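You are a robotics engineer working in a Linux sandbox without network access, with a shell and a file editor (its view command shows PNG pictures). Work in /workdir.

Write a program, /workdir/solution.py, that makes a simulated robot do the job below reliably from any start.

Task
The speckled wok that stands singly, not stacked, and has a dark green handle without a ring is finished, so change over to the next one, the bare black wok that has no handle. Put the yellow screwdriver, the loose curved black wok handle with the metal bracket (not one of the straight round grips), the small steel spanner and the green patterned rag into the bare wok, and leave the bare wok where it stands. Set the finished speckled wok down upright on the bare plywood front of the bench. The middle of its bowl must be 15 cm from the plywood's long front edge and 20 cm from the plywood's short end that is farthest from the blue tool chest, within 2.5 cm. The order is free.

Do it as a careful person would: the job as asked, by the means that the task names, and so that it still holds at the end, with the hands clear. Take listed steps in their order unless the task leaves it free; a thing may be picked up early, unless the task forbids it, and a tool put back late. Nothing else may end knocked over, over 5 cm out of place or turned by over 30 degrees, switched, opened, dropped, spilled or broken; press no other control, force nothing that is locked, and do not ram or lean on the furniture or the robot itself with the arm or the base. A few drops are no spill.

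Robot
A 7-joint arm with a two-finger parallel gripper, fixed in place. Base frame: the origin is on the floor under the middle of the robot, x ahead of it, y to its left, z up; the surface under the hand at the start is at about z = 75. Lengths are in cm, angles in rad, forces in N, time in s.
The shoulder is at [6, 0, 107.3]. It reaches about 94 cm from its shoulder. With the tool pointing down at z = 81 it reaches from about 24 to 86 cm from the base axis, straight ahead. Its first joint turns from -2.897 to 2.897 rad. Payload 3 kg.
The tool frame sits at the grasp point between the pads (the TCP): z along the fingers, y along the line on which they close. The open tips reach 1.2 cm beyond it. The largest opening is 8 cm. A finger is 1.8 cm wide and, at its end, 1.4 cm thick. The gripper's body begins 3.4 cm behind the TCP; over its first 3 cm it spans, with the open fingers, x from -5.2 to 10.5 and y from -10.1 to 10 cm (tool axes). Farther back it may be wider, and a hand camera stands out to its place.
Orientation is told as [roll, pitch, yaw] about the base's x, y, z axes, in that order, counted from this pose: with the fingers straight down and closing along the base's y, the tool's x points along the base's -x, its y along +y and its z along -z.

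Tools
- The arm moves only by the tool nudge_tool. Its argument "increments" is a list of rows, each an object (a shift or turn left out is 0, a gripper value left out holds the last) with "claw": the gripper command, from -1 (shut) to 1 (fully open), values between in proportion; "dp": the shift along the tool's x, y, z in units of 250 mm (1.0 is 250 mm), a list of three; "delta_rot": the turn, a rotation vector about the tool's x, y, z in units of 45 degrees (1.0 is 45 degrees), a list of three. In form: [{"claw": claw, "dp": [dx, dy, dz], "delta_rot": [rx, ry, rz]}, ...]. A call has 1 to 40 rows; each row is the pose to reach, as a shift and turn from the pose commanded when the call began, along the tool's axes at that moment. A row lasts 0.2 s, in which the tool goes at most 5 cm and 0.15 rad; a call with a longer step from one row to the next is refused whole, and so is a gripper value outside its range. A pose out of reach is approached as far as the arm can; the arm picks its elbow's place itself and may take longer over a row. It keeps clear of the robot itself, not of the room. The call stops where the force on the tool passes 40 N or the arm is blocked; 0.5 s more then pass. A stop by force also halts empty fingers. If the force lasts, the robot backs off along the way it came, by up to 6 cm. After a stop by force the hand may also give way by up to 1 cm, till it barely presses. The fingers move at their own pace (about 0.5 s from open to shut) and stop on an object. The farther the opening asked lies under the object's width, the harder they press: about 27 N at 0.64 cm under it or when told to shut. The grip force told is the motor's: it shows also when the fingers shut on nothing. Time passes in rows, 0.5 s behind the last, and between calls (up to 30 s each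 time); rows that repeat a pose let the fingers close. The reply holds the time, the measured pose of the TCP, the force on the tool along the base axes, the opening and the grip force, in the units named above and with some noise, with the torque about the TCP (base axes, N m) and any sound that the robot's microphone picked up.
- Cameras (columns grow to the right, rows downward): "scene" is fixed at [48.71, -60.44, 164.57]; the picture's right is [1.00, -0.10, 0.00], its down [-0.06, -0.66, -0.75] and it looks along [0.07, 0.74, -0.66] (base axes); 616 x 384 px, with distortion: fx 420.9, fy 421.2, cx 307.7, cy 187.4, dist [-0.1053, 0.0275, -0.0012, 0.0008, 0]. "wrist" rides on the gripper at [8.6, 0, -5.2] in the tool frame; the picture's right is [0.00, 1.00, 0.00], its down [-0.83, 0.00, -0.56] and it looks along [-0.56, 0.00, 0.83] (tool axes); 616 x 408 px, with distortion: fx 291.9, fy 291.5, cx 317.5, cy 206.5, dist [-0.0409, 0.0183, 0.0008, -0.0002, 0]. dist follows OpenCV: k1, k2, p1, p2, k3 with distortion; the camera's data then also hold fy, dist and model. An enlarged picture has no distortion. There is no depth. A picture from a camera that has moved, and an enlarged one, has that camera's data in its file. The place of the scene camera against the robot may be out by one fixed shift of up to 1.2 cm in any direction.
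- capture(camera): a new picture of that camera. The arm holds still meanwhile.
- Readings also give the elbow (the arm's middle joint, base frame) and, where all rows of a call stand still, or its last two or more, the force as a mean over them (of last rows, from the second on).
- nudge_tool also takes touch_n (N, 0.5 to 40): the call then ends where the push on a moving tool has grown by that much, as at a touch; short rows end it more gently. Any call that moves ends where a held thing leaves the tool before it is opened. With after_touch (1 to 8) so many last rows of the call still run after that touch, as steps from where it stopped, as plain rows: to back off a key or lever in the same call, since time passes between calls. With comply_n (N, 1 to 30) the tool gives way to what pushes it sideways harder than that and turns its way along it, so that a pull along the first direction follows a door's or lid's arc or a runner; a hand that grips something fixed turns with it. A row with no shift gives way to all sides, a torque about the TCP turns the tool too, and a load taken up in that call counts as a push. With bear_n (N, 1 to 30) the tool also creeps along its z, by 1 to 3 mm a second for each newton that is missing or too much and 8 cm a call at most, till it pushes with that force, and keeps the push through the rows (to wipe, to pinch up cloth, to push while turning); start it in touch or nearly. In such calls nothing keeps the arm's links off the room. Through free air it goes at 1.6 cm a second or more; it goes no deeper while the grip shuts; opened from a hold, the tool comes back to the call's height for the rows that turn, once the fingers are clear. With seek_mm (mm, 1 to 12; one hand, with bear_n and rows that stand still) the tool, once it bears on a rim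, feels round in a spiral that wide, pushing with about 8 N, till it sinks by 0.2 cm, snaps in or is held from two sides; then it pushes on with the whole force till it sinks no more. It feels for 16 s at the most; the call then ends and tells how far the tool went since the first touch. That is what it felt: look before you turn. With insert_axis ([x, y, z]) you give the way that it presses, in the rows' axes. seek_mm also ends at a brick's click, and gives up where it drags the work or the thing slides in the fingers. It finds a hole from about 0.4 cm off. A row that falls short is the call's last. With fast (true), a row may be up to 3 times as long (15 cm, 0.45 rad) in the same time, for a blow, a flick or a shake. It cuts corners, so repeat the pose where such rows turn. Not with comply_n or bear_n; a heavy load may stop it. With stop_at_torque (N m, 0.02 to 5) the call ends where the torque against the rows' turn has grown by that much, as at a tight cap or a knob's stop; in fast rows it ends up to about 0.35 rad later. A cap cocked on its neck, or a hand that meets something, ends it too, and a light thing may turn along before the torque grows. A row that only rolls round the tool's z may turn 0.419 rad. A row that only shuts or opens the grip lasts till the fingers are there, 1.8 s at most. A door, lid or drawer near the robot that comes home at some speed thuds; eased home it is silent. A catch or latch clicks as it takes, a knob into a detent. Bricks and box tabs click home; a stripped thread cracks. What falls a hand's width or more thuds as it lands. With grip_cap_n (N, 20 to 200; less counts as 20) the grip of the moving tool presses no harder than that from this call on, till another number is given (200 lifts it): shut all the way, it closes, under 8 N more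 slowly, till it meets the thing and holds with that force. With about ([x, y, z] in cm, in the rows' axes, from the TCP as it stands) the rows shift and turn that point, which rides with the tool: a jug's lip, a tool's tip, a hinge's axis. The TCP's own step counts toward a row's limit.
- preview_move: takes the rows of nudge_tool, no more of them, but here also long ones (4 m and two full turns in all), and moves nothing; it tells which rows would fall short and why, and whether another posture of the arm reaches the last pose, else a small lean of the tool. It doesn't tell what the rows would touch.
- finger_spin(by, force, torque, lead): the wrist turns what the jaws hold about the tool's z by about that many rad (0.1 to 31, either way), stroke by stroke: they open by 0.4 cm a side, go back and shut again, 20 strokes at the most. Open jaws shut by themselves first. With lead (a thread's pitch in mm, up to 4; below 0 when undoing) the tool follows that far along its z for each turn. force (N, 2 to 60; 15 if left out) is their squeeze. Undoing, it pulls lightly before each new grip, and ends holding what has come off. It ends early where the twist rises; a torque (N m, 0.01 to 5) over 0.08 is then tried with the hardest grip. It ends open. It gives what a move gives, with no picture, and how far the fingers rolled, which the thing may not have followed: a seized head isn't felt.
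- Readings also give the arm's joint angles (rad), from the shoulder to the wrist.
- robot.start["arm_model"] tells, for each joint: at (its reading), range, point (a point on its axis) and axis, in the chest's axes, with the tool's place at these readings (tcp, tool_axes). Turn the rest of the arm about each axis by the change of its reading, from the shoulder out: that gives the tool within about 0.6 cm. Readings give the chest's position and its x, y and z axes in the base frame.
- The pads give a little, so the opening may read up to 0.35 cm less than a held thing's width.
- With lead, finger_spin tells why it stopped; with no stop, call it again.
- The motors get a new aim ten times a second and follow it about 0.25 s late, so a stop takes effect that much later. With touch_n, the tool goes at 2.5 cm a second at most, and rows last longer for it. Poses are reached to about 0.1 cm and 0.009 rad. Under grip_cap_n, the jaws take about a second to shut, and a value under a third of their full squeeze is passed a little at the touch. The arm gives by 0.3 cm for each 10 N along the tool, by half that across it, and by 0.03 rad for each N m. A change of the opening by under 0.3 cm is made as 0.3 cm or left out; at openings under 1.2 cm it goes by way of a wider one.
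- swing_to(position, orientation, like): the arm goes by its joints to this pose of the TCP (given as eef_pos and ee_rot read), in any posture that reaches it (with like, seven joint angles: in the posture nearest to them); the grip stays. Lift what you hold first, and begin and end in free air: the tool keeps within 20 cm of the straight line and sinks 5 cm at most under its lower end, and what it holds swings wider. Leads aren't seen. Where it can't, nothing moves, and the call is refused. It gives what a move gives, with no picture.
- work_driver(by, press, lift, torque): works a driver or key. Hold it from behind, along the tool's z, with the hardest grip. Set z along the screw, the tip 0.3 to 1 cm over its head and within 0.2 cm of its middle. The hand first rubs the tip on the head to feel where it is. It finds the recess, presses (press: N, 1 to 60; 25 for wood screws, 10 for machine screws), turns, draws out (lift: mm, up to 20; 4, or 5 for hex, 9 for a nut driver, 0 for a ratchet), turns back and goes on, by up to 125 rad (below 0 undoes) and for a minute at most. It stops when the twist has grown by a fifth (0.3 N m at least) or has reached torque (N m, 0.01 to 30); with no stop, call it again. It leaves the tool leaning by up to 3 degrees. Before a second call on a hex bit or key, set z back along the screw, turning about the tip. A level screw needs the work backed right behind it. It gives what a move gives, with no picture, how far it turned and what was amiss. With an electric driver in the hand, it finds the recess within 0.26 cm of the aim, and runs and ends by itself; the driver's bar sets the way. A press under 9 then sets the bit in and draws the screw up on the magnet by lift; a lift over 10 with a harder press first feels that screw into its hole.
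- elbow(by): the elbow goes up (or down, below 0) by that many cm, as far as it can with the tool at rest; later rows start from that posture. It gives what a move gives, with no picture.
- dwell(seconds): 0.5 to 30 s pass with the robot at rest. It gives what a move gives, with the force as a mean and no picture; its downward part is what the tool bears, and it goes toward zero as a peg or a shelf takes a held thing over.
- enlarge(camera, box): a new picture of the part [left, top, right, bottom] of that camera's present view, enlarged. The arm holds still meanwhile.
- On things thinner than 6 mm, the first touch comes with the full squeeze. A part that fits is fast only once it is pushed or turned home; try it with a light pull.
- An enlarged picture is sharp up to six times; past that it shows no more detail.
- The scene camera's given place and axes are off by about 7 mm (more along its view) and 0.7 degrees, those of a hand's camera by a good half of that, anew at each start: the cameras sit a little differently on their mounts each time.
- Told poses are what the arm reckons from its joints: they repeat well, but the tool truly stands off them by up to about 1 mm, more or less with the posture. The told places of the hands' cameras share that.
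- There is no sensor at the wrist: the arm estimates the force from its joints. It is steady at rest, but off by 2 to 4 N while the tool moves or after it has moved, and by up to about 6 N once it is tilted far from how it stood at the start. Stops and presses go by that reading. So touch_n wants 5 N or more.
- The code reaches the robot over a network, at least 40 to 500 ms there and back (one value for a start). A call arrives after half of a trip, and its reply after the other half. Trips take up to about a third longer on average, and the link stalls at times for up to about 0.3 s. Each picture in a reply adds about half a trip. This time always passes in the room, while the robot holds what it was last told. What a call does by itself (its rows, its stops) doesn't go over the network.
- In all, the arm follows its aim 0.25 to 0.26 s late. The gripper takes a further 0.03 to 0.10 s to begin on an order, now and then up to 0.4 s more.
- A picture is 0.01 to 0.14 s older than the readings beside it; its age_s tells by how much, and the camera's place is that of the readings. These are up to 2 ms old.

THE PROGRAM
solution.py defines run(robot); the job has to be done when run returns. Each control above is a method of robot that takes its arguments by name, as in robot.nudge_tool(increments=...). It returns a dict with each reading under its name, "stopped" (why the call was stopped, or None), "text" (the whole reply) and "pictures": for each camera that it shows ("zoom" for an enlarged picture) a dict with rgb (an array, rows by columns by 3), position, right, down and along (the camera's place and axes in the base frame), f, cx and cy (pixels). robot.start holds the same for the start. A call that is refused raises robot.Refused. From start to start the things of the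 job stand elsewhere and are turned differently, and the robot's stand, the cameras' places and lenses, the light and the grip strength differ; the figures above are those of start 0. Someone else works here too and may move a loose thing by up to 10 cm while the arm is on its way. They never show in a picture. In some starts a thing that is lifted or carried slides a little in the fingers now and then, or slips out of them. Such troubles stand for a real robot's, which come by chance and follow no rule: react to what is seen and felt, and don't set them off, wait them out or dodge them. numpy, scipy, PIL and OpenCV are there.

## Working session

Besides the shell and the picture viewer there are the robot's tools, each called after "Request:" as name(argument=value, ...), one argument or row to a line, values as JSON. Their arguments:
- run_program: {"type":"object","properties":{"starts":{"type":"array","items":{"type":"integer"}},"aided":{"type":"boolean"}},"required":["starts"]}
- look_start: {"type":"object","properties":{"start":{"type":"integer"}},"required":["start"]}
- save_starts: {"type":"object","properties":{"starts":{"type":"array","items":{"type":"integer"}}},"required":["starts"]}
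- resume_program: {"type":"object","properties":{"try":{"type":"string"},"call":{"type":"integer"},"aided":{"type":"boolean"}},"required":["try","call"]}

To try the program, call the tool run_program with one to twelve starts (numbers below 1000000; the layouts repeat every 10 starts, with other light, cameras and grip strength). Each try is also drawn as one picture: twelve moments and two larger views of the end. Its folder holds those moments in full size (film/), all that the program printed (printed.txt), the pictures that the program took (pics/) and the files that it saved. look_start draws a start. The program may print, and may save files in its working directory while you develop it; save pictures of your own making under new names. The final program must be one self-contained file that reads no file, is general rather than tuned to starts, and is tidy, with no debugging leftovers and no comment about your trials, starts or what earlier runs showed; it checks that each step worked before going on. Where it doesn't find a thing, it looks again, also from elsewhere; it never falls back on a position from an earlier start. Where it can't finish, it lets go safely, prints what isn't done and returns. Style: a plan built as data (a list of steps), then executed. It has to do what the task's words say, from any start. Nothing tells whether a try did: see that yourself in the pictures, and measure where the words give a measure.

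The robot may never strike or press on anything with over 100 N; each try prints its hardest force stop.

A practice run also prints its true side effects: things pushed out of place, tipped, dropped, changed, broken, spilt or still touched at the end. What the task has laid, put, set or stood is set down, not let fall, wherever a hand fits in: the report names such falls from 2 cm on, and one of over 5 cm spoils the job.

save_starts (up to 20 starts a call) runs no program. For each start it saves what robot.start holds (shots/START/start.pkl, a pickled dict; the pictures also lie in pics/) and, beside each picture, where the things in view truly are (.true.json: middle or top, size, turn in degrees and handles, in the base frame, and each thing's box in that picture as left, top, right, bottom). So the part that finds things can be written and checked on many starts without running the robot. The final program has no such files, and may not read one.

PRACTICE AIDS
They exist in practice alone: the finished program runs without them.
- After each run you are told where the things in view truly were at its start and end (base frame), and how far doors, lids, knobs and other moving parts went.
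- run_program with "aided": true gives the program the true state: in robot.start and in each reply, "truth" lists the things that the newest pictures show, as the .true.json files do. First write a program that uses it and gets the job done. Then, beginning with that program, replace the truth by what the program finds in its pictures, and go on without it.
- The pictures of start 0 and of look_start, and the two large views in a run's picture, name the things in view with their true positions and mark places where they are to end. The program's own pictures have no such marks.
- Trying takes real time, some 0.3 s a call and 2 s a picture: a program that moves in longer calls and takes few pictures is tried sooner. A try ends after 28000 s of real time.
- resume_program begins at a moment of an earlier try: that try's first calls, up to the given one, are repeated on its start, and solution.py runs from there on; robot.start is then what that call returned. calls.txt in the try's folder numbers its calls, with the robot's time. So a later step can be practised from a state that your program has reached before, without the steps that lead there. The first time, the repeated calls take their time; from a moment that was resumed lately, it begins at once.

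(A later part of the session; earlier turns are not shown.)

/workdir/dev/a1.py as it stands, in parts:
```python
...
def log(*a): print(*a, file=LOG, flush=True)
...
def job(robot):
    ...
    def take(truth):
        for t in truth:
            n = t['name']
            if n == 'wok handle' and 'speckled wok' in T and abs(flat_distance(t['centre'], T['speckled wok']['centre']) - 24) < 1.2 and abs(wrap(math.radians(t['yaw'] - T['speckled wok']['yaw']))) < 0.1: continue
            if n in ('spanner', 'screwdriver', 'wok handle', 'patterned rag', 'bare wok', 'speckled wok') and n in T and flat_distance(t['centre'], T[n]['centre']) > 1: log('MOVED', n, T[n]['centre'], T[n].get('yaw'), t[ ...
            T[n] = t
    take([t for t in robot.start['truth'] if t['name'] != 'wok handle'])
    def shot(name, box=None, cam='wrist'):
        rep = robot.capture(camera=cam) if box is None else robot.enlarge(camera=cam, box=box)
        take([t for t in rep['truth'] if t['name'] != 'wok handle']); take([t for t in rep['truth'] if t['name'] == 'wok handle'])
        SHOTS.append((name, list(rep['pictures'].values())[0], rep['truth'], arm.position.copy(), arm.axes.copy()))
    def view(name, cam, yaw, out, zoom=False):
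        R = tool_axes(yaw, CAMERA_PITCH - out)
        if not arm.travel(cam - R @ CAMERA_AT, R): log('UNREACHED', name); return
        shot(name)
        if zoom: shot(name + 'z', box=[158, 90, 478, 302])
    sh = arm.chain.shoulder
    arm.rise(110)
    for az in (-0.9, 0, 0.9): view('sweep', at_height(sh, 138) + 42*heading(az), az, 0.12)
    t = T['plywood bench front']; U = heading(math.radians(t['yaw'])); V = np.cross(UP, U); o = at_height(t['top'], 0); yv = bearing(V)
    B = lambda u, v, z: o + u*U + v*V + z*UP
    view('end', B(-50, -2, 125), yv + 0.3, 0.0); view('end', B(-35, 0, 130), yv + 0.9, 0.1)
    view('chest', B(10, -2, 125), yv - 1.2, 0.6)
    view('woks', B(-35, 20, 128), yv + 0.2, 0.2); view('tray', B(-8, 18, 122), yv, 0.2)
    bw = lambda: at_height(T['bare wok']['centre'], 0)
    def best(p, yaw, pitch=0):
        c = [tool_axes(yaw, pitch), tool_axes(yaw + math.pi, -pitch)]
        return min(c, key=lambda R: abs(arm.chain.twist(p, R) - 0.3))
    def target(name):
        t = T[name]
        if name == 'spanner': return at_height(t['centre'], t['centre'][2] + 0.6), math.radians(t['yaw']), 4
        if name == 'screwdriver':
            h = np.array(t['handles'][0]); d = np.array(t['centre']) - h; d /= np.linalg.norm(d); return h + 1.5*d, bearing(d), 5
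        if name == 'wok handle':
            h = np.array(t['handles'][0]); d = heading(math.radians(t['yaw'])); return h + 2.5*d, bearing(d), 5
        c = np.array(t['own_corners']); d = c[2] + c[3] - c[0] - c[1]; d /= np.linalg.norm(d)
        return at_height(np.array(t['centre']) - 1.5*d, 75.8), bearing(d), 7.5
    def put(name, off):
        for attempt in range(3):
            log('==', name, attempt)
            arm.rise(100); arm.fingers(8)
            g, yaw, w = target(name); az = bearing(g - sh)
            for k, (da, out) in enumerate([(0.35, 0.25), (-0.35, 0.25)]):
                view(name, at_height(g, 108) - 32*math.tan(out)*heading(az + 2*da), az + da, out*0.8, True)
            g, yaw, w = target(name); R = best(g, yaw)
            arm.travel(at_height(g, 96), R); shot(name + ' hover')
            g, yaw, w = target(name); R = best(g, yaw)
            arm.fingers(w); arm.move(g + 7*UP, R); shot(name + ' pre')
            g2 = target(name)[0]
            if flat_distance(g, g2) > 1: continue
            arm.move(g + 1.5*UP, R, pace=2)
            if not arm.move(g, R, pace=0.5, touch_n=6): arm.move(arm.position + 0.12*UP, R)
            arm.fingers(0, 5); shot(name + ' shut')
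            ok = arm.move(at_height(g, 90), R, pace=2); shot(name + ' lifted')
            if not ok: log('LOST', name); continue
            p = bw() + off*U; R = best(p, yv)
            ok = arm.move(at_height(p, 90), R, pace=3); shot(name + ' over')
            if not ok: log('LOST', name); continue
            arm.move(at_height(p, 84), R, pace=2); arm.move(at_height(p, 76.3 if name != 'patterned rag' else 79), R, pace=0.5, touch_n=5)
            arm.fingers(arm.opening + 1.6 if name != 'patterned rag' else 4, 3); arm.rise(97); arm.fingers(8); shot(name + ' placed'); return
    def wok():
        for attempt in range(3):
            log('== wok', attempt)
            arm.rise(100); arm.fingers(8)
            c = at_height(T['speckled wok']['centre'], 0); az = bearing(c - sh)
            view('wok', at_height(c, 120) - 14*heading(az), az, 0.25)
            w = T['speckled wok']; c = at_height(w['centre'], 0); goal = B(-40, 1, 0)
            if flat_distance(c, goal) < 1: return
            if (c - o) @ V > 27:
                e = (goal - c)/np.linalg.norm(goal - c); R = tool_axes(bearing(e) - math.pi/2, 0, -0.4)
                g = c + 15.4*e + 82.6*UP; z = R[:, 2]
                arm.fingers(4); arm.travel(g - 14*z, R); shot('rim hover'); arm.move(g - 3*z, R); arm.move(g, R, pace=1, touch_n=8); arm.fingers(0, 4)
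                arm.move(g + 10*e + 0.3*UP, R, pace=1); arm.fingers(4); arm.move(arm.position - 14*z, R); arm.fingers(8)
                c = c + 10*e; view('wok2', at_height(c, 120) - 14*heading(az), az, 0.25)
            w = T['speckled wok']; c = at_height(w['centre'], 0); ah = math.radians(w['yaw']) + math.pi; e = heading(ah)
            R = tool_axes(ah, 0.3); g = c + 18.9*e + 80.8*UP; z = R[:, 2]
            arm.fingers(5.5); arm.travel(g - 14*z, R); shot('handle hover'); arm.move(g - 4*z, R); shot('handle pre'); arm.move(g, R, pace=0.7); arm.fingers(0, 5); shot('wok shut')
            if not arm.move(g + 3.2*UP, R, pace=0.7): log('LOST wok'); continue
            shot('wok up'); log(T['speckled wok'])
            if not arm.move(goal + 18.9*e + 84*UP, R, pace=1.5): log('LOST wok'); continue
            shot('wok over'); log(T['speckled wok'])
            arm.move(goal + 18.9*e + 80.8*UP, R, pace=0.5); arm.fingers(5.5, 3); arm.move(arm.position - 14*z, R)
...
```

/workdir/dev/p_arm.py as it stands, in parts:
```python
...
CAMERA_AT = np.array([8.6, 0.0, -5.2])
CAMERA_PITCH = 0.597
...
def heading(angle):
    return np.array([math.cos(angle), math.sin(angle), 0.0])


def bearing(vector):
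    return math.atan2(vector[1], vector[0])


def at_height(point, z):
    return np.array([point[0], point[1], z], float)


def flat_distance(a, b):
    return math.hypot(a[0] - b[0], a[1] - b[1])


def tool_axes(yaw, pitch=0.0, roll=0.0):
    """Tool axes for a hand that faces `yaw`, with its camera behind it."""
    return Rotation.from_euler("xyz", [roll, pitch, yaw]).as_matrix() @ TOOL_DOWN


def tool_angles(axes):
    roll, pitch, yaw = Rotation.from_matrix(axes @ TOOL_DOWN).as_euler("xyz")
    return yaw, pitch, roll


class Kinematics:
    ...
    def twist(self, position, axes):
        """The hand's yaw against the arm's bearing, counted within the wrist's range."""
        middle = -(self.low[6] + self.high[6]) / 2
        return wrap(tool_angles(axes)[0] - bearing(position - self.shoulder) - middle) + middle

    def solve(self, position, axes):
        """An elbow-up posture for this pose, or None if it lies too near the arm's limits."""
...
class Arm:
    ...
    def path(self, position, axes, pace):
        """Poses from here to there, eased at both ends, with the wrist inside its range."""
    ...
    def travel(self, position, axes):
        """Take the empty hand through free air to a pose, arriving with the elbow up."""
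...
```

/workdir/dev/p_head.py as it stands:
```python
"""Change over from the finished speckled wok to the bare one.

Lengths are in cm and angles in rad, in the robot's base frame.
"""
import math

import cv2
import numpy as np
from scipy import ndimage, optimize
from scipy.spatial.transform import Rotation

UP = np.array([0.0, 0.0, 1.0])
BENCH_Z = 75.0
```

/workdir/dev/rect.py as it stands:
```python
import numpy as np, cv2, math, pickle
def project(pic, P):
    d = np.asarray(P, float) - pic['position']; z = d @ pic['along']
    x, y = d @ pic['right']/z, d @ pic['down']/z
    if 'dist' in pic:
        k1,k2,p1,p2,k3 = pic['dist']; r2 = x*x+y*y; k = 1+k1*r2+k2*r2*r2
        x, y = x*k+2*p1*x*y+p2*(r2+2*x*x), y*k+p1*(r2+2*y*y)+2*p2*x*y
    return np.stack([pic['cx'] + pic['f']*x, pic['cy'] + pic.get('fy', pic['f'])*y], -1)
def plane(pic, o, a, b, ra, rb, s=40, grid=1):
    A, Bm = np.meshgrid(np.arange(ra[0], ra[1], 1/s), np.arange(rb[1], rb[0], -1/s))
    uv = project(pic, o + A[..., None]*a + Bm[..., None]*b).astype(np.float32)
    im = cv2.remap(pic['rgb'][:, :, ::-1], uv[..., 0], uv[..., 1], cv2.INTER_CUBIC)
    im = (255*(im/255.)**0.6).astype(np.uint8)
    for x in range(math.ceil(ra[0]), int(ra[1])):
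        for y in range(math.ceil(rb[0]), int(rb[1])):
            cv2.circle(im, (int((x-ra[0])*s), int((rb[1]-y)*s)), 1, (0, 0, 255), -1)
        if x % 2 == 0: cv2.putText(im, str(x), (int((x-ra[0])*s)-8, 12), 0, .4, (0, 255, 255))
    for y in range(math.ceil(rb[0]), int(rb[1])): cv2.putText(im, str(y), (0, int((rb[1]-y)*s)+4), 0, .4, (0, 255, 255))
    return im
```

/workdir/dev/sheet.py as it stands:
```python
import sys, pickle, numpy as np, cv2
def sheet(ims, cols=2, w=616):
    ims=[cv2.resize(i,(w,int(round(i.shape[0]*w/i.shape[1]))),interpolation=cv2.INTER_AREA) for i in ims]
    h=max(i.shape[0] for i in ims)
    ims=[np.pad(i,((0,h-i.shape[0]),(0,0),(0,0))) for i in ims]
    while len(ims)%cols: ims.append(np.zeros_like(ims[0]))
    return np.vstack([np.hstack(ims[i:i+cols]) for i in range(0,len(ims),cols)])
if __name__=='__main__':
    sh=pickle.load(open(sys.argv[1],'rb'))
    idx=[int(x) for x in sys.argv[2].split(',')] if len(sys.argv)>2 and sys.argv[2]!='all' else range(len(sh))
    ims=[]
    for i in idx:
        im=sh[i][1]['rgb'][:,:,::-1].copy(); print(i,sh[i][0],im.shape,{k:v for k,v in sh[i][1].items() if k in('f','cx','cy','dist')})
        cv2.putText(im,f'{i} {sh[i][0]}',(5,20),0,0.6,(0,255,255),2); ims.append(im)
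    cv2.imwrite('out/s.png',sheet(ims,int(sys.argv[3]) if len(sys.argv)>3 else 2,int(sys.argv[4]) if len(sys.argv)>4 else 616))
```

View /workdir/runs/009_start0/film.png

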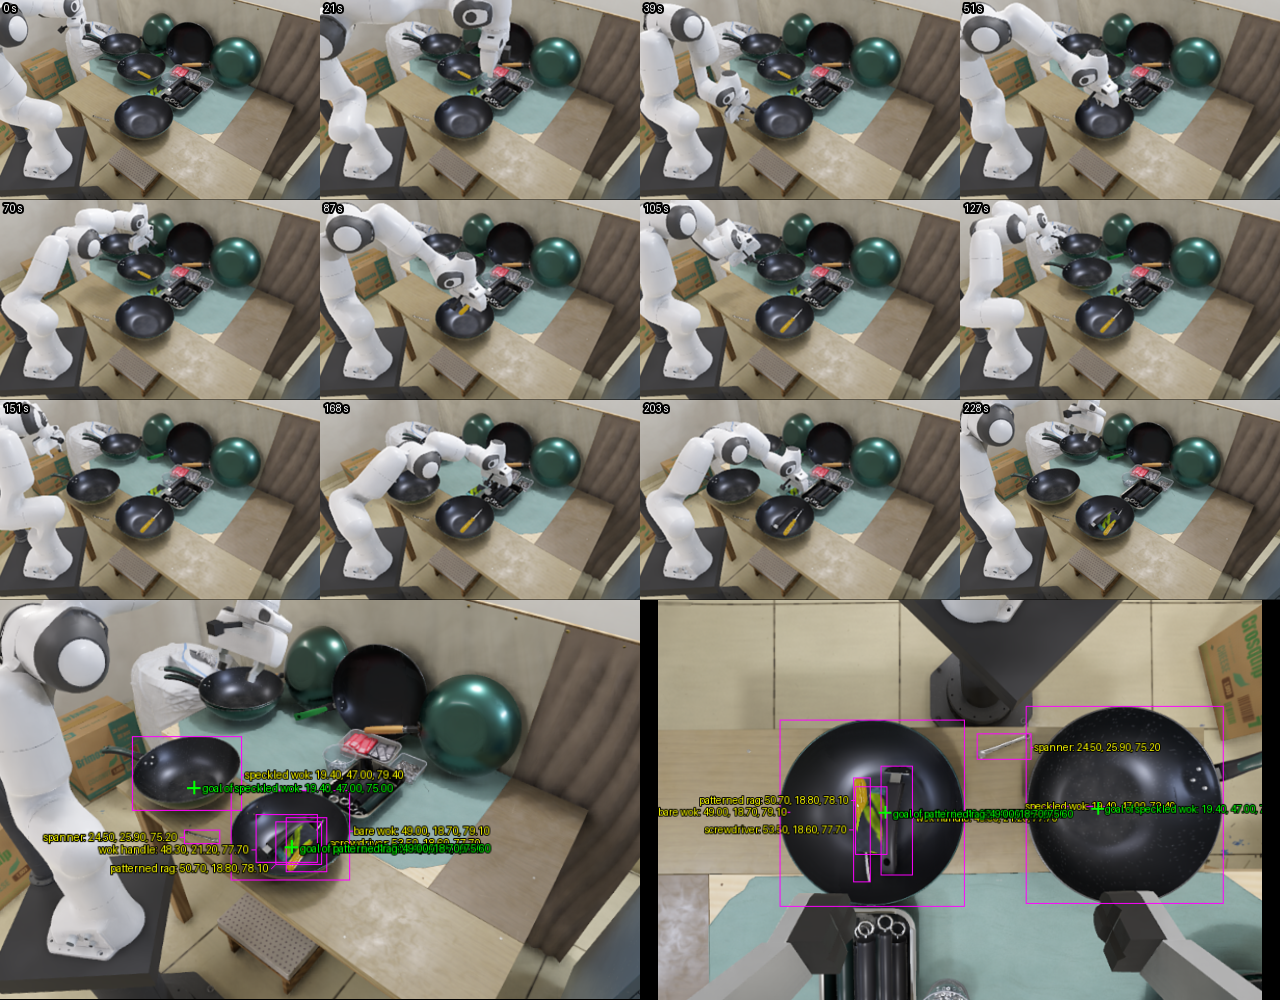

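```bash
cd /workdir; sed 's/  */ /g; s/\[\]$//' runs/009_start0/log.txt | cut -c1-200 | sed -n 10,28p
```

```text
 t 23.1 [ 60.58 6.01 119.79] F [-0.3, 0.0, -0.4] o 8.0 0.0 q [ 0.16 -0.05 -0.04 1.8 -0. 1.38 0.52] 
 t 25.4 [26.63 23.48 99.81] F [-0.4, 0.2, -1.0] o 8.0 0.0 q [ 0.89 -0.4 0.04 2.64 -0.13 1.27 -0.32] 
 t 28.1 [21.51 27.22 99.89] F [-0.8, -0.6, -0.7] o 8.0 0.0 q [ 0.96 -0.4 0.01 2.64 0.15 1.27 0.3 ] 
 t 32.8 [24.47 25.94 96.03] F [-1.2, 0.5, -0.1] o 8.0 0.1 q [ 0.96 -0.56 -0. 2.92 -0. 0.77 -1.76] 
 t 34.7 [24.47 25.93 96.02] F [-1.1, 0.5, 0.0] o 4.02 0.1 q [ 0.96 -0.56 -0. 2.92 -0. 0.77 -1.76] 
 t 36.5 [24.53 25.9 82.8 ] F [-1.2, -0.6, -0.9] o 4.02 0.1 q [ 0.96 -0.05 -0.01 2.98 0.01 0.21 -1.79] 
 t 38.5 [24.46 25.92 77.33] F [-2.2, 1.1, 1.2] o 4.02 0.1 q [ 1.01 0.21 -0.04 2.93 0.02 0. -1.77] 
 t 39.9 [24.56 25.92 77.1 ] stopped in row 3: the force on the tool changed by as much a F [-6.1, -0.8, 8.7] o 4.02 0.2 q [ 1.06 0.23 -0.09 2.92 0.02 -0.01 -1.76] 
 t 41.0 [24.49 25.86 77.45] F [-2.4, 0.9, 0.4] o 4.02 0.2 q [ 0.88 0.21 0.06 2.93 0.02 -0. -1.81] 
 t 43.0 [24.45 25.83 77.31] F [-2.4, 1.6, 1.0] o 0.0 20.9 q [ 0.87 0.21 0.07 2.93 0.02 0. -1.81] 
 t 46.1 [24.62 25.93 89.98] F [-1.2, 0.3, -1.4] o 0.0 21.0 q [ 0.77 -0.36 0.21 2.97 0.17 0.53 -1.89] 
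 t 51.4 [47.42 20. 90. ] F [-1.2, 0.4, -1.1] o 0.0 21.3 q [ 0.27 0.04 0.18 2.53 -0.02 0.57 -0.32] 
 t 53.4 [47.36 20.09 83.93] F [-0.2, -0.4, -0.7] o 0.0 21.1 q [ 0.28 0.2 0.16 2.53 -0.09 0.41 -0.27] 
 t 58.4 [47.42 20.04 76.54] stopped in row 20: the force on the tool passed its limit at F [-0.2, 0.3, 0.3] o 0.0 0.1 q [ 0.32 0.42 0.1 2.48 -0.17 0.24 -0.21] 
 t 60.0 [47.43 20.05 76.53] F [-0.4, -0.2, 0.2] o 1.6 0.1 q [ 0.32 0.42 0.1 2.48 -0.17 0.24 -0.21] 
 t 62.2 [47.44 20.09 96.95] F [0.1, -0.4, -1.8] o 1.6 0.1 q [ 0.25 -0.11 0.2 2.48 0.04 0.77 -0.36] 
 t 63.8 [47.45 20.07 96.98] F [-0.1, -0.2, -1.4] o 8.0 0.0 q [ 0.25 -0.11 0.2 2.48 0.04 0.77 -0.36] 
== screwdriver 0
 t 65.2 [ 47.43 20.04 100.06] F [-0.2, 0.6, -1.3] o 8.0 0.1 q [ 0.25 -0.17 0.2 2.45 0.05 0.86 -0.37] 
```

```bash
cd /workdir
cat > dev/p_clear.py <<'E'


# ----------------------------------------------------------------- clearance

BOWL_RADII = np.array([0.0, 0.38, 0.55, 0.71, 0.84, 0.93, 1.0])
BOWL_HEIGHTS = np.array([0.03, 0.03, 0.15, 0.34, 0.56, 0.78, 1.0])


def block(xs, ys, z):
    x, y = np.meshgrid(np.linspace(*xs, int(xs[1] - xs[0]) + 2), np.linspace(*ys, int(ys[1] - ys[0]) + 2))
    return np.column_stack([x.ravel(), y.ravel(), np.full(x.size, z)])


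HAND_BODY = np.vstack([block((-2.2, 2.2), (-10.1, 10.1), -3.4), block((-3.2, 3.2), (-10.4, 10.4), -7.0),
                       block((-5.2, -2.0), (-2.2, 2.2), -3.6), block((7.0, 10.5), (-1.8, 1.8), -3.8),
                       block((3.0, 12.0), (-1.8, 1.8), -6.5)])


def bowl_height(points, centre, radius, depth):
    """Height of a wok's inner face over the bench at these places; zero outside its rim."""
    share = np.hypot(points[..., 0] - centre[0], points[..., 1] - centre[1]) / radius
    return np.where(share < 1.015, depth * np.interp(share, BOWL_RADII, BOWL_HEIGHTS), 0.0)
E
python3 - <<'E'
import re
s=open('/workdir/dev/a1.py').read()
s=s.replace("""    sh = arm.chain.shoulder
""","""    sh = arm.chain.shoulder
    def look(name, P, side, tilt, dist, zoom=False):
        az = bearing(P - sh)
        for k in range(12):
            yaw = az + side*(1 - k/14); tau = tilt + 0.04*k
            R = tool_axes(yaw, CAMERA_PITCH - tau - 0.15); cam = P + dist*(math.cos(tau)*UP - math.sin(tau)*heading(yaw))
            if arm.travel(cam - R @ CAMERA_AT, R): break
        else: log('UNREACHED', name); return
        log('look', name, k); shot(name)
        if zoom:
            h = int(292*15/dist); shot(name + 'z', box=[317-h, max(0, 162-int(h*.8)), 317+h, 162+int(h*.8)])
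    def clear(p, R):
        P = p + HAND_BODY @ R.T; best = 9
        for n, rad, dep in (('bare wok', 14.9, 8.2), ('speckled wok', 15.9, 8.8)):
            for d in (0, 1, 2, 3):
                for o in ([0,0,0],[d,0,0],[-d,0,0],[0,d,0],[0,-d,0]):
                    best = min(best, max(d, 0) + max(0, (P[:, 2] - 75 - bowl_height(P + o, T[n]['centre'], rad, dep)).min()))
        return best
""")
s=s.replace("view('woks', B(-35, 20, 128), yv + 0.2, 0.2); view('tray', B(-8, 18, 122), yv, 0.2)","look('woks', B(-40, 33, 80), 0.5, 0.3, 52); look('woks', B(-25, 30, 80), -0.6, 0.3, 50)")
s=s.replace("""        c = [tool_axes(yaw, pitch), tool_axes(yaw + math.pi, -pitch)]
        return min(c, key=lambda R: abs(arm.chain.twist(p, R) - 0.3))""","""        c = [tool_axes(yaw + f, pi) for f in (0, math.pi) for pi in (0, 0.25, -0.25)]
        c = [R for R in c if arm.chain.solve(p, R) is not None and arm.chain.solve(at_height(p, 92), R) is not None]
        return min(c, key=lambda R: 0.2*abs(arm.chain.twist(p, R) - 0.3) - min(2, clear(p, R)) + 3*abs(tool_angles(R)[1]))""")
s=s.replace("""            for k, (da, out) in enumerate([(0.35, 0.25), (-0.35, 0.25)]):
                view(name, at_height(g, 108) - 32*math.tan(out)*heading(az + 2*da), az + da, out*0.8, True)""","""            for side, tilt in [(1.1, 0.3), (-1.1, 0.3)] + [(0, 0.15)]*(name == 'wok handle'): look(name, g, side, tilt, 32, True)""")
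s=s.replace("arm.travel(at_height(g, 96), R)","arm.travel(at_height(g, 92), R)")
s=s.replace("pace=0.5, touch_n","pace=0.3, touch_n")
s=s.replace("p = bw() + off*U; R = best(p, yv)","p = bw() + off*U; R = min([tool_axes(yv), tool_axes(yv + math.pi)], key=lambda R: abs(arm.chain.twist(p, R) - 0.3))")
s=s.replace("view('wok', at_height(c, 120) - 14*heading(az), az, 0.25)","look('wok', at_height(c, 82), 0.6, 0.25, 42); look('wok', at_height(c, 82), -0.6, 0.25, 42)")
s=s.replace("view('wok2', at_height(c, 120) - 14*heading(az), az, 0.25)","look('wok2', at_height(c, 82), 0.0, 0.25, 42)")
s=s.replace("            if not ok: log('LOST', name); continue\n            p =","            if not ok or arm.opening < 0.15: log('LOST', name); continue\n            p =")
s=s.replace("        for attempt in range(3):\n            log('==', name, attempt)","        for attempt in range(3):\n            if attempt: shot('lost', cam='scene')\n            log('==', name, attempt)")
# moved: only when not in hand
s=s.replace("and flat_distance(t['centre'], T[n]['centre']) > 1: log('MOVED'","and flat_distance(t['centre'], T[n]['centre']) > 1 and arm.squeeze < 5: log('MOVED'")
s=s.replace("    def shot(name, box=None, cam='wrist'):\n","    def shot(name, box=None, cam='wrist'):\n        log('shot', len(SHOTS), name)\n")
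open('/workdir/dev/a2.py','w').write(s)
E
cat dev/p_head.py dev/p_arm.py dev/p_clear.py dev/a2.py > solution.py
```

```text
(no output)
```

Request:
run_program(
  starts=[1,2,4,6,7],
  aided=true,
)

```text
start 1: the program ran to its end; ended at 281 s after 189 calls; force stops 0; side effects: none; picture: runs/010_start1/film.png
truly, at the start (base frame, cm): screwdriver middle [43.4, 68.6, 77.3], turned 51.0 degrees; bare wok middle [44.9, 22.3, 79.1], turned -45.0 degrees; wok handle middle [65.8, 48.2, 80.2], turned -133.0 degrees; spanner middle [23.1, 32.3, 75.2], turned 72.0 degrees; speckled wok middle [45.2, 66.1, 79.4], turned -29.0 degrees; plywood bench front top [43.5, 21.6, 75.0], turned -45.0 degrees; patterned rag middle [53.2, 50.1, 75.2], its own corners [[49.4, 44.4, 75.5], [47.3, 47.4, 75.3], [56.8, 55.6, 75.3], [58.9, 52.6, 75.5]], 41% lying open; wok handle middle [24.2, 77.9, 81.1], turned -29.0 degrees
truly, at the end (base frame, cm): screwdriver middle [50.8, 21.4, 77.7], turned -36.0 degrees; bare wok middle [46.2, 21.5, 79.1], turned -46.0 degrees; wok handle middle [45.6, 24.0, 77.7], turned -142.0 degrees; spanner middle [44.6, 23.3, 75.5], turned 46.0 degrees; speckled wok middle [16.3, 50.7, 79.4], turned -28.0 degrees; plywood bench front top [43.5, 21.6, 75.0], turned -45.0 degrees; patterned rag middle [48.2, 21.7, 78.3], its own corners [[44.8, 16.8, 75.6], [42.8, 19.8, 76.0], [51.5, 26.7, 79.8], [53.7, 23.3, 78.9]], 31% lying open

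start 2: the program ran to its end; ended at 240 s after 168 calls; force stops 0; side effects: none; picture: runs/010_start2/film.png
truly, at the start (base frame, cm): screwdriver middle [68.6, -36.3, 77.3], turned -39.0 degrees; bare wok middle [22.3, -37.8, 79.1], turned -135.0 degrees; wok handle middle [48.2, -58.8, 80.2], turned 137.0 degrees; spanner middle [46.0, -15.9, 75.2], turned -57.0 degrees; speckled wok middle [66.1, -38.1, 79.4], turned -119.0 degrees; plywood bench front top [21.6, -36.4, 75.0], turned -135.0 degrees; patterned rag middle [50.1, -46.2, 75.2], its own corners [[44.4, -42.4, 75.5], [47.3, -40.3, 75.3], [55.5, -49.7, 75.3], [52.6, -51.9, 75.5]], 41% lying open; eye bolt middle [35.4, -54.9, 79.6], turned -135.0 degrees; eye bolt middle [37.2, -52.0, 79.1], turned -135.0 degrees; eye bolt middle [32.0, -58.5, 77.0], turned -135.0 degrees; eye bolt middle [35.6, -57.4, 77.0], turned -135.0 degrees; eye bolt middle [39.8, -52.3, 77.0], turned -135.0 degrees; thick round grip middle [41.4, -60.9, 79.6], turned -135.0 degrees; thin round grip middle [43.1, -58.0, 79.1], turned -135.0 degrees; eyeless round grip middle [42.3, -59.5, 77.0], turned -135.0 degrees; thick round grip middle [38.0, -64.5, 77.0], turned -135.0 degrees
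truly, at the end (base frame, cm): screwdriver middle [22.3, -42.3, 77.7], turned -120.0 degrees; bare wok middle [22.3, -37.8, 79.1], turned -135.0 degrees; wok handle middle [25.9, -36.0, 78.1], turned 138.0 degrees; spanner middle [23.9, -36.4, 75.5], turned -45.0 degrees; speckled wok middle [50.9, -9.4, 79.4], turned -119.0 degrees; plywood bench front top [21.6, -36.4, 75.0], turned -135.0 degrees; patterned rag middle [22.6, -39.2, 77.0], its own corners [[17.1, -36.3, 76.9], [19.5, -33.7, 75.6], [27.3, -43.4, 76.1], [25.3, -44.1, 79.4]], 26% lying open

start 4: the program ran to its end; ended at 310 s after 189 calls; force stops 0; side effects: none; picture: runs/010_start4/film.png
truly, at the start (base frame, cm): screwdriver middle [79.2, 22.8, 77.3], turned 6.0 degrees; bare wok middle [47.5, -11.0, 79.1], turned -90.0 degrees; wok handle middle [80.6, -7.5, 80.2], turned -178.0 degrees; spanner middle [40.4, 24.8, 75.2], turned -28.0 degrees; speckled wok middle [78.7, 19.8, 79.4], turned -74.0 degrees; plywood bench front top [46.0, -10.5, 75.0], turned -90.0 degrees; patterned rag middle [73.1, 2.8, 75.2], its own corners [[66.3, 1.4, 75.5], [67.0, 5.0, 75.3], [79.4, 4.1, 75.3], [78.8, 0.5, 75.5]], 41% lying open
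truly, at the end (base frame, cm): screwdriver middle [51.0, -12.7, 77.9], turned -93.0 degrees; bare wok middle [47.6, -10.9, 79.1], turned -90.0 degrees; wok handle middle [48.3, -9.7, 77.5], turned -177.0 degrees; spanner middle [47.6, -8.7, 75.5], turned 1.0 degrees; speckled wok middle [47.2, 29.2, 79.4], turned -71.0 degrees; plywood bench front top [46.0, -10.5, 75.0], turned -90.0 degrees; patterned rag middle [49.1, -17.1, 76.4], its own corners [[42.6, -16.1, 75.6], [43.0, -18.6, 76.7], [55.2, -18.3, 77.6], [54.9, -15.6, 76.2]], 35% lying open

start 6: the program ran to its end; ended at 270 s after 166 calls; force stops 0; side effects: none; picture: runs/010_start6/film.png
truly, at the start (base frame, cm): screwdriver middle [39.9, 72.1, 77.3], turned 51.0 degrees; bare wok middle [41.4, 25.8, 79.1], turned -45.0 degrees; wok handle middle [62.3, 51.8, 80.2], turned -133.0 degrees; spanner middle [28.5, 44.7, 75.2], turned 130.0 degrees; speckled wok middle [41.6, 69.7, 79.4], turned -29.0 degrees; plywood bench front top [39.9, 25.1, 75.0], turned -45.0 degrees; patterned rag middle [49.7, 53.6, 75.2], its own corners [[45.9, 47.9, 75.5], [43.8, 50.9, 75.3], [53.2, 59.1, 75.3], [55.4, 56.1, 75.5]], 41% lying open
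truly, at the end (base frame, cm): screwdriver middle [45.4, 27.0, 78.0], turned -45.0 degrees; bare wok middle [41.4, 25.9, 79.1], turned -45.0 degrees; wok handle middle [40.6, 28.6, 77.7], turned -140.0 degrees; speckled wok middle [12.6, 54.0, 79.4], turned -27.0 degrees; plywood bench front top [39.9, 25.1, 75.0], turned -45.0 degrees; patterned rag middle [43.8, 25.6, 78.3], its own corners [[39.5, 20.1, 77.9], [38.5, 23.0, 76.3], [47.5, 30.8, 79.6], [49.2, 27.7, 78.6]], 35% lying open

start 7: the program ran to its end; ended at 311 s after 168 calls; force stops 0; side effects: none; picture: runs/010_start7/film.png
truly, at the start (base frame, cm): screwdriver middle [65.0, -39.9, 77.3], turned -39.0 degrees; bare wok middle [18.7, -41.4, 79.1], turned -135.0 degrees; wok handle middle [44.7, -62.3, 80.2], turned 137.0 degrees; spanner middle [44.8, -11.6, 75.2], turned 98.0 degrees; speckled wok middle [62.6, -41.6, 79.4], turned -119.0 degrees; plywood bench front top [18.0, -39.9, 75.0], turned -135.0 degrees; patterned rag middle [46.6, -49.7, 75.2], its own corners [[40.8, -45.9, 75.5], [43.8, -43.8, 75.3], [52.0, -53.2, 75.3], [49.0, -55.4, 75.5]], 41% lying open; wok handle middle [74.4, -20.7, 81.1], turned -119.0 degrees
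truly, at the end (base frame, cm): screwdriver middle [19.8, -45.4, 78.0], turned -134.0 degrees; bare wok middle [18.8, -41.4, 79.1], turned -135.0 degrees; wok handle middle [20.8, -41.5, 77.7], turned 135.0 degrees; spanner middle [20.0, -40.0, 75.5], turned 136.0 degrees; speckled wok middle [46.9, -12.3, 79.4], turned -117.0 degrees; plywood bench front top [18.0, -39.9, 75.0], turned -135.0 degrees; patterned rag middle [17.2, -44.2, 77.8], its own corners [[11.7, -40.4, 76.2], [14.2, -38.6, 78.0], [22.2, -48.0, 79.6], [20.1, -49.4, 77.0]], 26% lying open
```

```bash
cd /workdir; for d in $(ls -d runs/*/ | tail -5); do echo $d; sed 's/  */ /g; s/\[\]$//' $d/log.txt | grep -E 'UNR|MOVED|LOST|left|limit|== .* [12]$' | cut -c1-150 | grep -v 'wok 1'; grep -o ' o [0-9.]* [0-9][0-9]\.[0-9]' $d/log.txt | head -2 | tail -1; done
```

```text
runs/010_start1/
LOST spanner
== spanner 1
 t 85.1 [44.88 22.75 76.9 ] stopped in row 31: the held thing left the tool; the command F [1.0, 1.4, 2.6] o 0.0 27.4 q [ 0.71 0.4 -0.13 2.52 0.24 0.2
MOVED speckled wok [45.2, 66.1, 79.4] -29.0 [35.9, 61.8, 79.4] -27.0
MOVED screwdriver [50.2, 22.4, 78.0] -46.0 [51.0, 21.1, 77.8] -35.0
 o 0.0 27.0
runs/010_start2/
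MOVED speckled wok [66.1, -38.1, 79.4] -119.0 [61.8, -28.8, 79.4] -117.0
MOVED screwdriver [23.4, -41.7, 78.0] -136.0 [22.2, -42.3, 77.7] -120.0
MOVED wok handle [24.4, -37.7, 77.7] 136.0 [25.9, -36.0, 78.1] 138.0
 o 0.61 42.5
runs/010_start4/
 t 48.5 [40.43 24.79 81.98] stopped in row 4: the held thing left the tool; the commande F [-0.4, -0.2, 0.6] o 0.0 23.7 q [ 0.6 0.19 0.02 2.64 -0.01 0
LOST spanner
== spanner 1
MOVED speckled wok [78.7, 19.8, 79.4] -74.0 [69.1, 23.3, 79.4] -72.0
MOVED patterned rag [48.8, -12.2, 89.5] None [49.1, -17.1, 76.4] None
 o 0.0 23.7
runs/010_start6/
UNREACHED end
MOVED speckled wok [41.6, 69.7, 79.4] -29.0 [32.2, 65.5, 79.4] -26.0
 o 0.61 44.2
runs/010_start7/
MOVED speckled wok [62.6, -41.6, 79.4] -119.0 [58.2, -32.3, 79.4] -117.0
MOVED patterned rag [46.3, -49.7, 89.6] None [18.8, -43.3, 89.5] None
MOVED patterned rag [18.8, -43.3, 89.5] None [17.2, -44.2, 77.8] None
 o 0.65 35.8
```

```bash
cd /workdir; f(){ sed 's/  */ /g; s/\[\]$//; s/ q \[.*\]//; s/stopped in row/STOP/' runs/$1/log.txt | awk "/$2/{p=1} /$3/{p=0} p" | grep -v '^look' | cut -c1-140; }; f 010_start1 '== spanner 0' '== screw' | tail -n +9; echo; f 010_start4 '== spanner 0' '== spanner 1' | tail -n +14;  f 010_start4 '== patterned' 'XXX' | tail -n +16; f 010_start7 '== patterned' 'XXX' | tail -n +16
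```

```text
 t 36.6 [23.03 32.34 92.03] F [0.2, 0.3, 0.3] o 8.0 0.1 
shot 12 spanner hover
 t 38.3 [23.04 32.34 92.04] F [0.3, 0.3, 0.4] o 4.0 0.1 
 t 39.8 [23.11 32.28 82.81] F [1.4, 0.9, -0.8] o 4.0 0.1 
shot 13 spanner pre
 t 41.6 [23.11 32.42 77.51] F [-0.9, 2.3, 3.8] o 4.0 0.1 
 t 43.0 [23.12 32.36 77.35] STOP 3: the force on the tool changed by as much a F [2.4, -1.0, 3.8] o 4.0 0.1 
 t 43.9 [23.12 32.39 77.52] F [-0.6, 1.7, 4.6] o 4.0 0.1 
 t 45.8 [23.07 32.32 77.5 ] F [-0.2, 2.0, 5.7] o 0.0 27.3 
shot 14 spanner shut
 t 48.5 [23.28 32.21 89.9 ] F [1.4, 1.0, -1.6] o 0.0 27.0 
shot 15 spanner lifted
LOST spanner
shot 16 lost
== spanner 1
 t 50.6 [23.23 32.19 99.95] F [-0.6, 0.0, -1.7] o 0.0 27.5 
 t 52.1 [23.26 32.2 99.94] F [-0.7, 0.7, -1.7] o 7.98 0.1 
 t 54.0 [24.09 30.92 99.92] F [-0.6, -1.6, -0.7] o 7.98 0.0 
shot 17 spanner
shot 18 spannerz
 t 58.3 [21.37 32.31 99.94] F [1.6, -2.2, -0.4] o 7.98 0.1 
shot 19 spanner
shot 20 spannerz
 t 61.4 [23.08 32.31 91.98] F [2.0, 0.8, -0.3] o 7.98 0.0 
shot 21 spanner hover
 t 63.0 [23.07 32.31 92. ] F [2.0, 0.8, -0.2] o 3.98 0.0 
 t 64.3 [23.12 32.3 82.75] F [1.4, 0.2, 1.1] o 3.98 0.0 
shot 22 spanner pre
 t 66.1 [23.08 32.38 77.33] F [1.8, -0.1, 1.0] o 3.98 0.0 
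 t 67.9 [23.11 32.23 76.41] STOP 6: the force on the tool changed by as much a F [0.7, 0.4, 0.0] o 3.98 0.1 
 t 68.8 [23.13 32.26 76.56] F [2.1, 0.2, 0.3] o 3.98 0.2 
 t 70.7 [23.14 32.27 76.56] F [2.1, 0.2, 0.3] o 0.63 34.8 
shot 23 spanner shut
 t 73.5 [23.11 32.23 90. ] F [1.5, 0.0, -2.4] o 0.63 35.5 
shot 24 spanner lifted
 t 76.7 [44.92 22.82 90.07] F [0.2, -0.1, -0.5] o 0.61 35.6 
shot 25 spanner over
 t 78.5 [44.79 22.72 83.98] F [1.8, -1.5, -0.3] o 0.61 35.1 
 t 85.1 [44.88 22.75 76.9 ] STOP 31: the held thing left the tool; the command F [1.0, 1.4, 2.6] o 0.0 27.4 
 t 86.4 [44.89 22.75 76.91] F [1.1, 1.6, 1.4] o 1.6 0.0 
 t 88.5 [44.9 22.75 97.07] F [0.5, -0.2, -2.5] o 1.6 0.1 
 t 90.2 [44.9 22.77 97.04] F [0.0, -0.2, -2.3] o 8.0 0.0 
shot 26 spanner placed

 t 41.2 [40.34 24.71 77.24] F [0.2, 0.7, -0.5] o 4.0 0.0 
 t 43.5 [40.38 24.82 76.22] STOP 7: the force on the tool changed by as much a F [0.6, 0.7, -0.6] o 4.0 0.0 
 t 44.5 [40.37 24.81 76.31] F [0.3, 0.9, -0.5] o 4.0 0.1 
 t 46.5 [40.38 24.81 76.32] F [0.0, 1.0, -0.1] o 0.65 30.2 
shot 14 spanner shut
 t 48.5 [40.43 24.79 81.98] STOP 4: the held thing left the tool; the commande F [-0.4, -0.2, 0.6] o 0.0 23.7 
shot 15 spanner lifted
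LOST spanner
shot 16 lost
 t 280.6 [71.59 2.95 76.19] STOP 7: the force on the tool changed by as much a F [-0.2, -0.1, 1.4] o 7.5 0.1 
 t 281.6 [71.59 2.93 76.31] F [-0.1, -0.5, 0.1] o 7.5 0.1 
 t 288.2 [71.59 2.93 76.29] F [0.0, -0.2, 0.2] o 0.65 6.9 
shot 66 patterned rag shut
 t 291.3 [71.56 2.86 90.02] F [0.2, 1.1, -0.8] o 0.65 6.6 
shot 67 patterned rag lifted
 t 295.2 [ 47.53 -12.01 90.04] F [0.7, -0.2, 0.0] o 0.65 6.6 
shot 68 patterned rag over
 t 297.3 [ 47.5 -11.99 83.98] F [0.3, 0.0, 0.6] o 0.65 6.1 
 t 301.1 [ 47.48 -12. 81. ] STOP 15: the force on the tool changed by as much F [0.2, -1.3, 0.7] o 0.65 6.8 
 t 303.1 [ 47.48 -12.01 81.07] F [-0.2, -0.6, 2.7] o 4.04 0.2 
 t 305.1 [ 47.5 -11.97 96.94] F [0.2, -0.9, -1.0] o 4.05 0.1 
 t 306.5 [ 47.52 -11.98 96.92] F [0.3, -1.3, -1.4] o 8.0 0.1 
shot 69 patterned rag placed
MOVED patterned rag [48.8, -12.2, 89.5] None [49.1, -17.1, 76.4] None
 t 309.8 [ 50.21 4.5 120.85] F [0.0, -0.1, -0.7] o 8.0 0.0 
shot 70 final
 t 279.3 [ 45.58 -48.59 76.24] STOP 6: the force on the tool changed by as much a F [1.0, 0.1, 0.2] o 7.46 0.0 
 t 280.5 [ 45.59 -48.58 76.38] F [1.0, -0.3, -0.3] o 7.46 0.1 
 t 287.3 [ 45.59 -48.52 76.32] F [0.4, -0.3, 0.4] o 0.68 4.1 
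shot 57 patterned rag shut
 t 290.8 [ 45.65 -48.55 89.98] F [0.9, -1.9, -3.4] o 0.68 4.3 
shot 58 patterned rag lifted
 t 295.1 [ 18.09 -42.2 90.01] F [1.3, -0.5, -0.8] o 0.68 4.3 
shot 59 patterned rag over
MOVED patterned rag [46.3, -49.7, 89.6] None [18.8, -43.3, 89.5] None
 t 297.5 [ 18.15 -42.2 83.98] F [1.0, 1.7, 0.0] o 0.68 4.2 
 t 300.4 [ 18.09 -42.14 82.55] STOP 9: the force on the tool changed by as much a F [2.8, -1.8, -1.2] o 0.68 4.4 
 t 302.6 [ 18.09 -42.15 82.55] F [2.8, -1.8, -1.1] o 3.98 0.1 
 t 304.5 [ 18.09 -42.08 96.94] F [1.7, -0.7, -2.6] o 3.98 0.2 
 t 306.1 [ 18.1 -42.1 96.94] F [1.6, -0.8, -2.4] o 7.97 0.0 
shot 60 patterned rag placed
MOVED patterned rag [18.8, -43.3, 89.5] None [17.2, -44.2, 77.8] None
 t 309.6 [ 31.59 -32.25 120.82] F [-0.4, -3.0, -1.6] o 7.97 0.1 
shot 61 final
```

```bash
cd /workdir; python3 dev/sheet.py runs/010_start7/shots.pkl 0,1,2,3,4,5,6,7,8 3 500 | cut -c1-20 | tr '\n' ' '; python3 - <<'E'
import pickle
for s in (1,2,4,6,7):
    sh=pickle.load(open(f'/workdir/runs/010_start{s}/shots.pkl','rb'))
    print(s,[i for i,x in enumerate(sh) if x[0]=='wok handlez'])
E
grep look runs/010_start6/log.txt | tr '\n' ';'
```

```text
0 sweep (408, 616, 3 1 sweep (408, 616, 3 2 sweep (408, 616, 3 3 end (408, 616, 3)  4 end (408, 616, 3)  5 chest (408, 616, 3 6 woks (408, 616, 3) 7 woks (408, 616, 3) 8 spanner (408, 616, 1 [49, 51, 53]
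2 [40, 42, 44]
4 [49, 51, 53]
6 [39, 41, 43]
7 [40, 42, 44]
look woks 3;look woks 0;look spanner 0;look spanner 0;look screwdriver 1;look screwdriver 1;look wok 3;look wok 3;look wok2 0;look wok 0;look wok 0;look wok handle 0;look wok handle 0;look wok handle 4;look patterned rag 0;look patterned rag 0;
```

View /workdir/out/s.png

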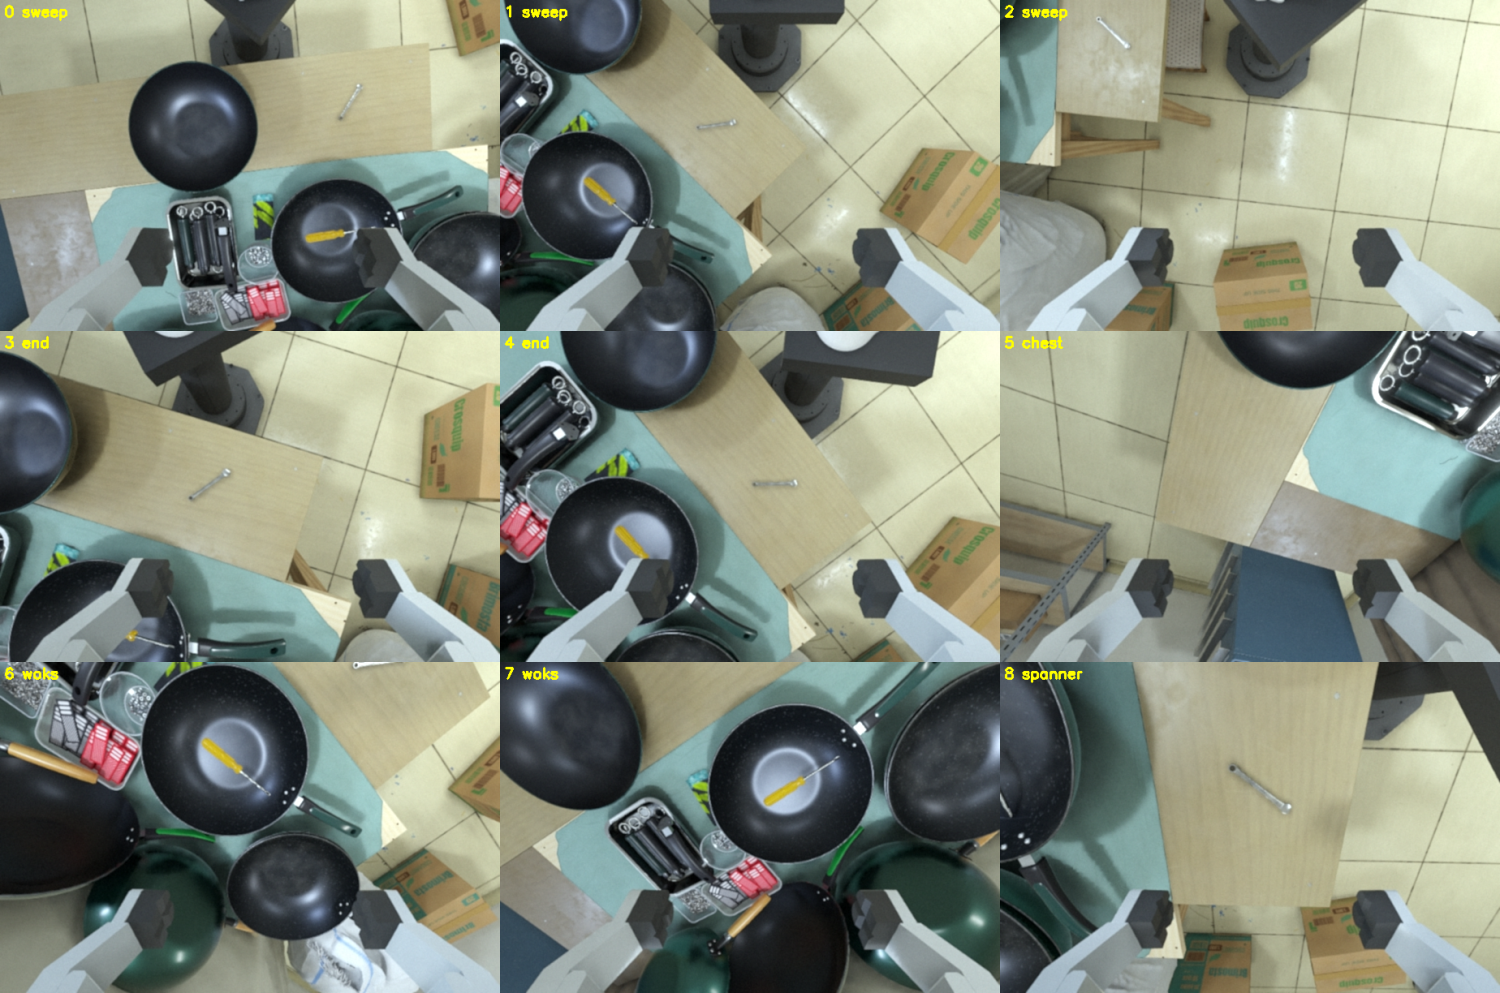

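```bash
cd /workdir; python3 - <<'E'
import sys; sys.path.insert(0,'dev')
from rect import *; from sheet import sheet
ims=[]
for s in (1,2,4,6,7):
    sh=pickle.load(open(f'/workdir/runs/010_start{s}/shots.pkl','rb'))
    row=[]
    for x in sh:
        if x[0]=='wok handlez':
            t=[t for t in x[2] if t['name']=='wok handle'][0]; a=math.radians(t['yaw'])+math.pi; e=np.array([math.cos(a),math.sin(a),0]); n=np.array([-e[1],e[0],0])
            o=np.array(t['centre']); o[2]=82
            A, Bm = np.meshgrid(np.arange(-12,12,1/20), np.arange(7,-7,-1/20))
            uv = project(x[1], o + A[..., None]*e + Bm[..., None]*n).astype(np.float32)
            im = cv2.remap(x[1]['rgb'][:, :, ::-1], uv[..., 0], uv[..., 1], cv2.INTER_CUBIC)
            ims.append((255*(im/255.)**0.6).astype(np.uint8))
cv2.imwrite('out/s.png',sheet(ims,3,480))
E
```

```text
(no output)
```

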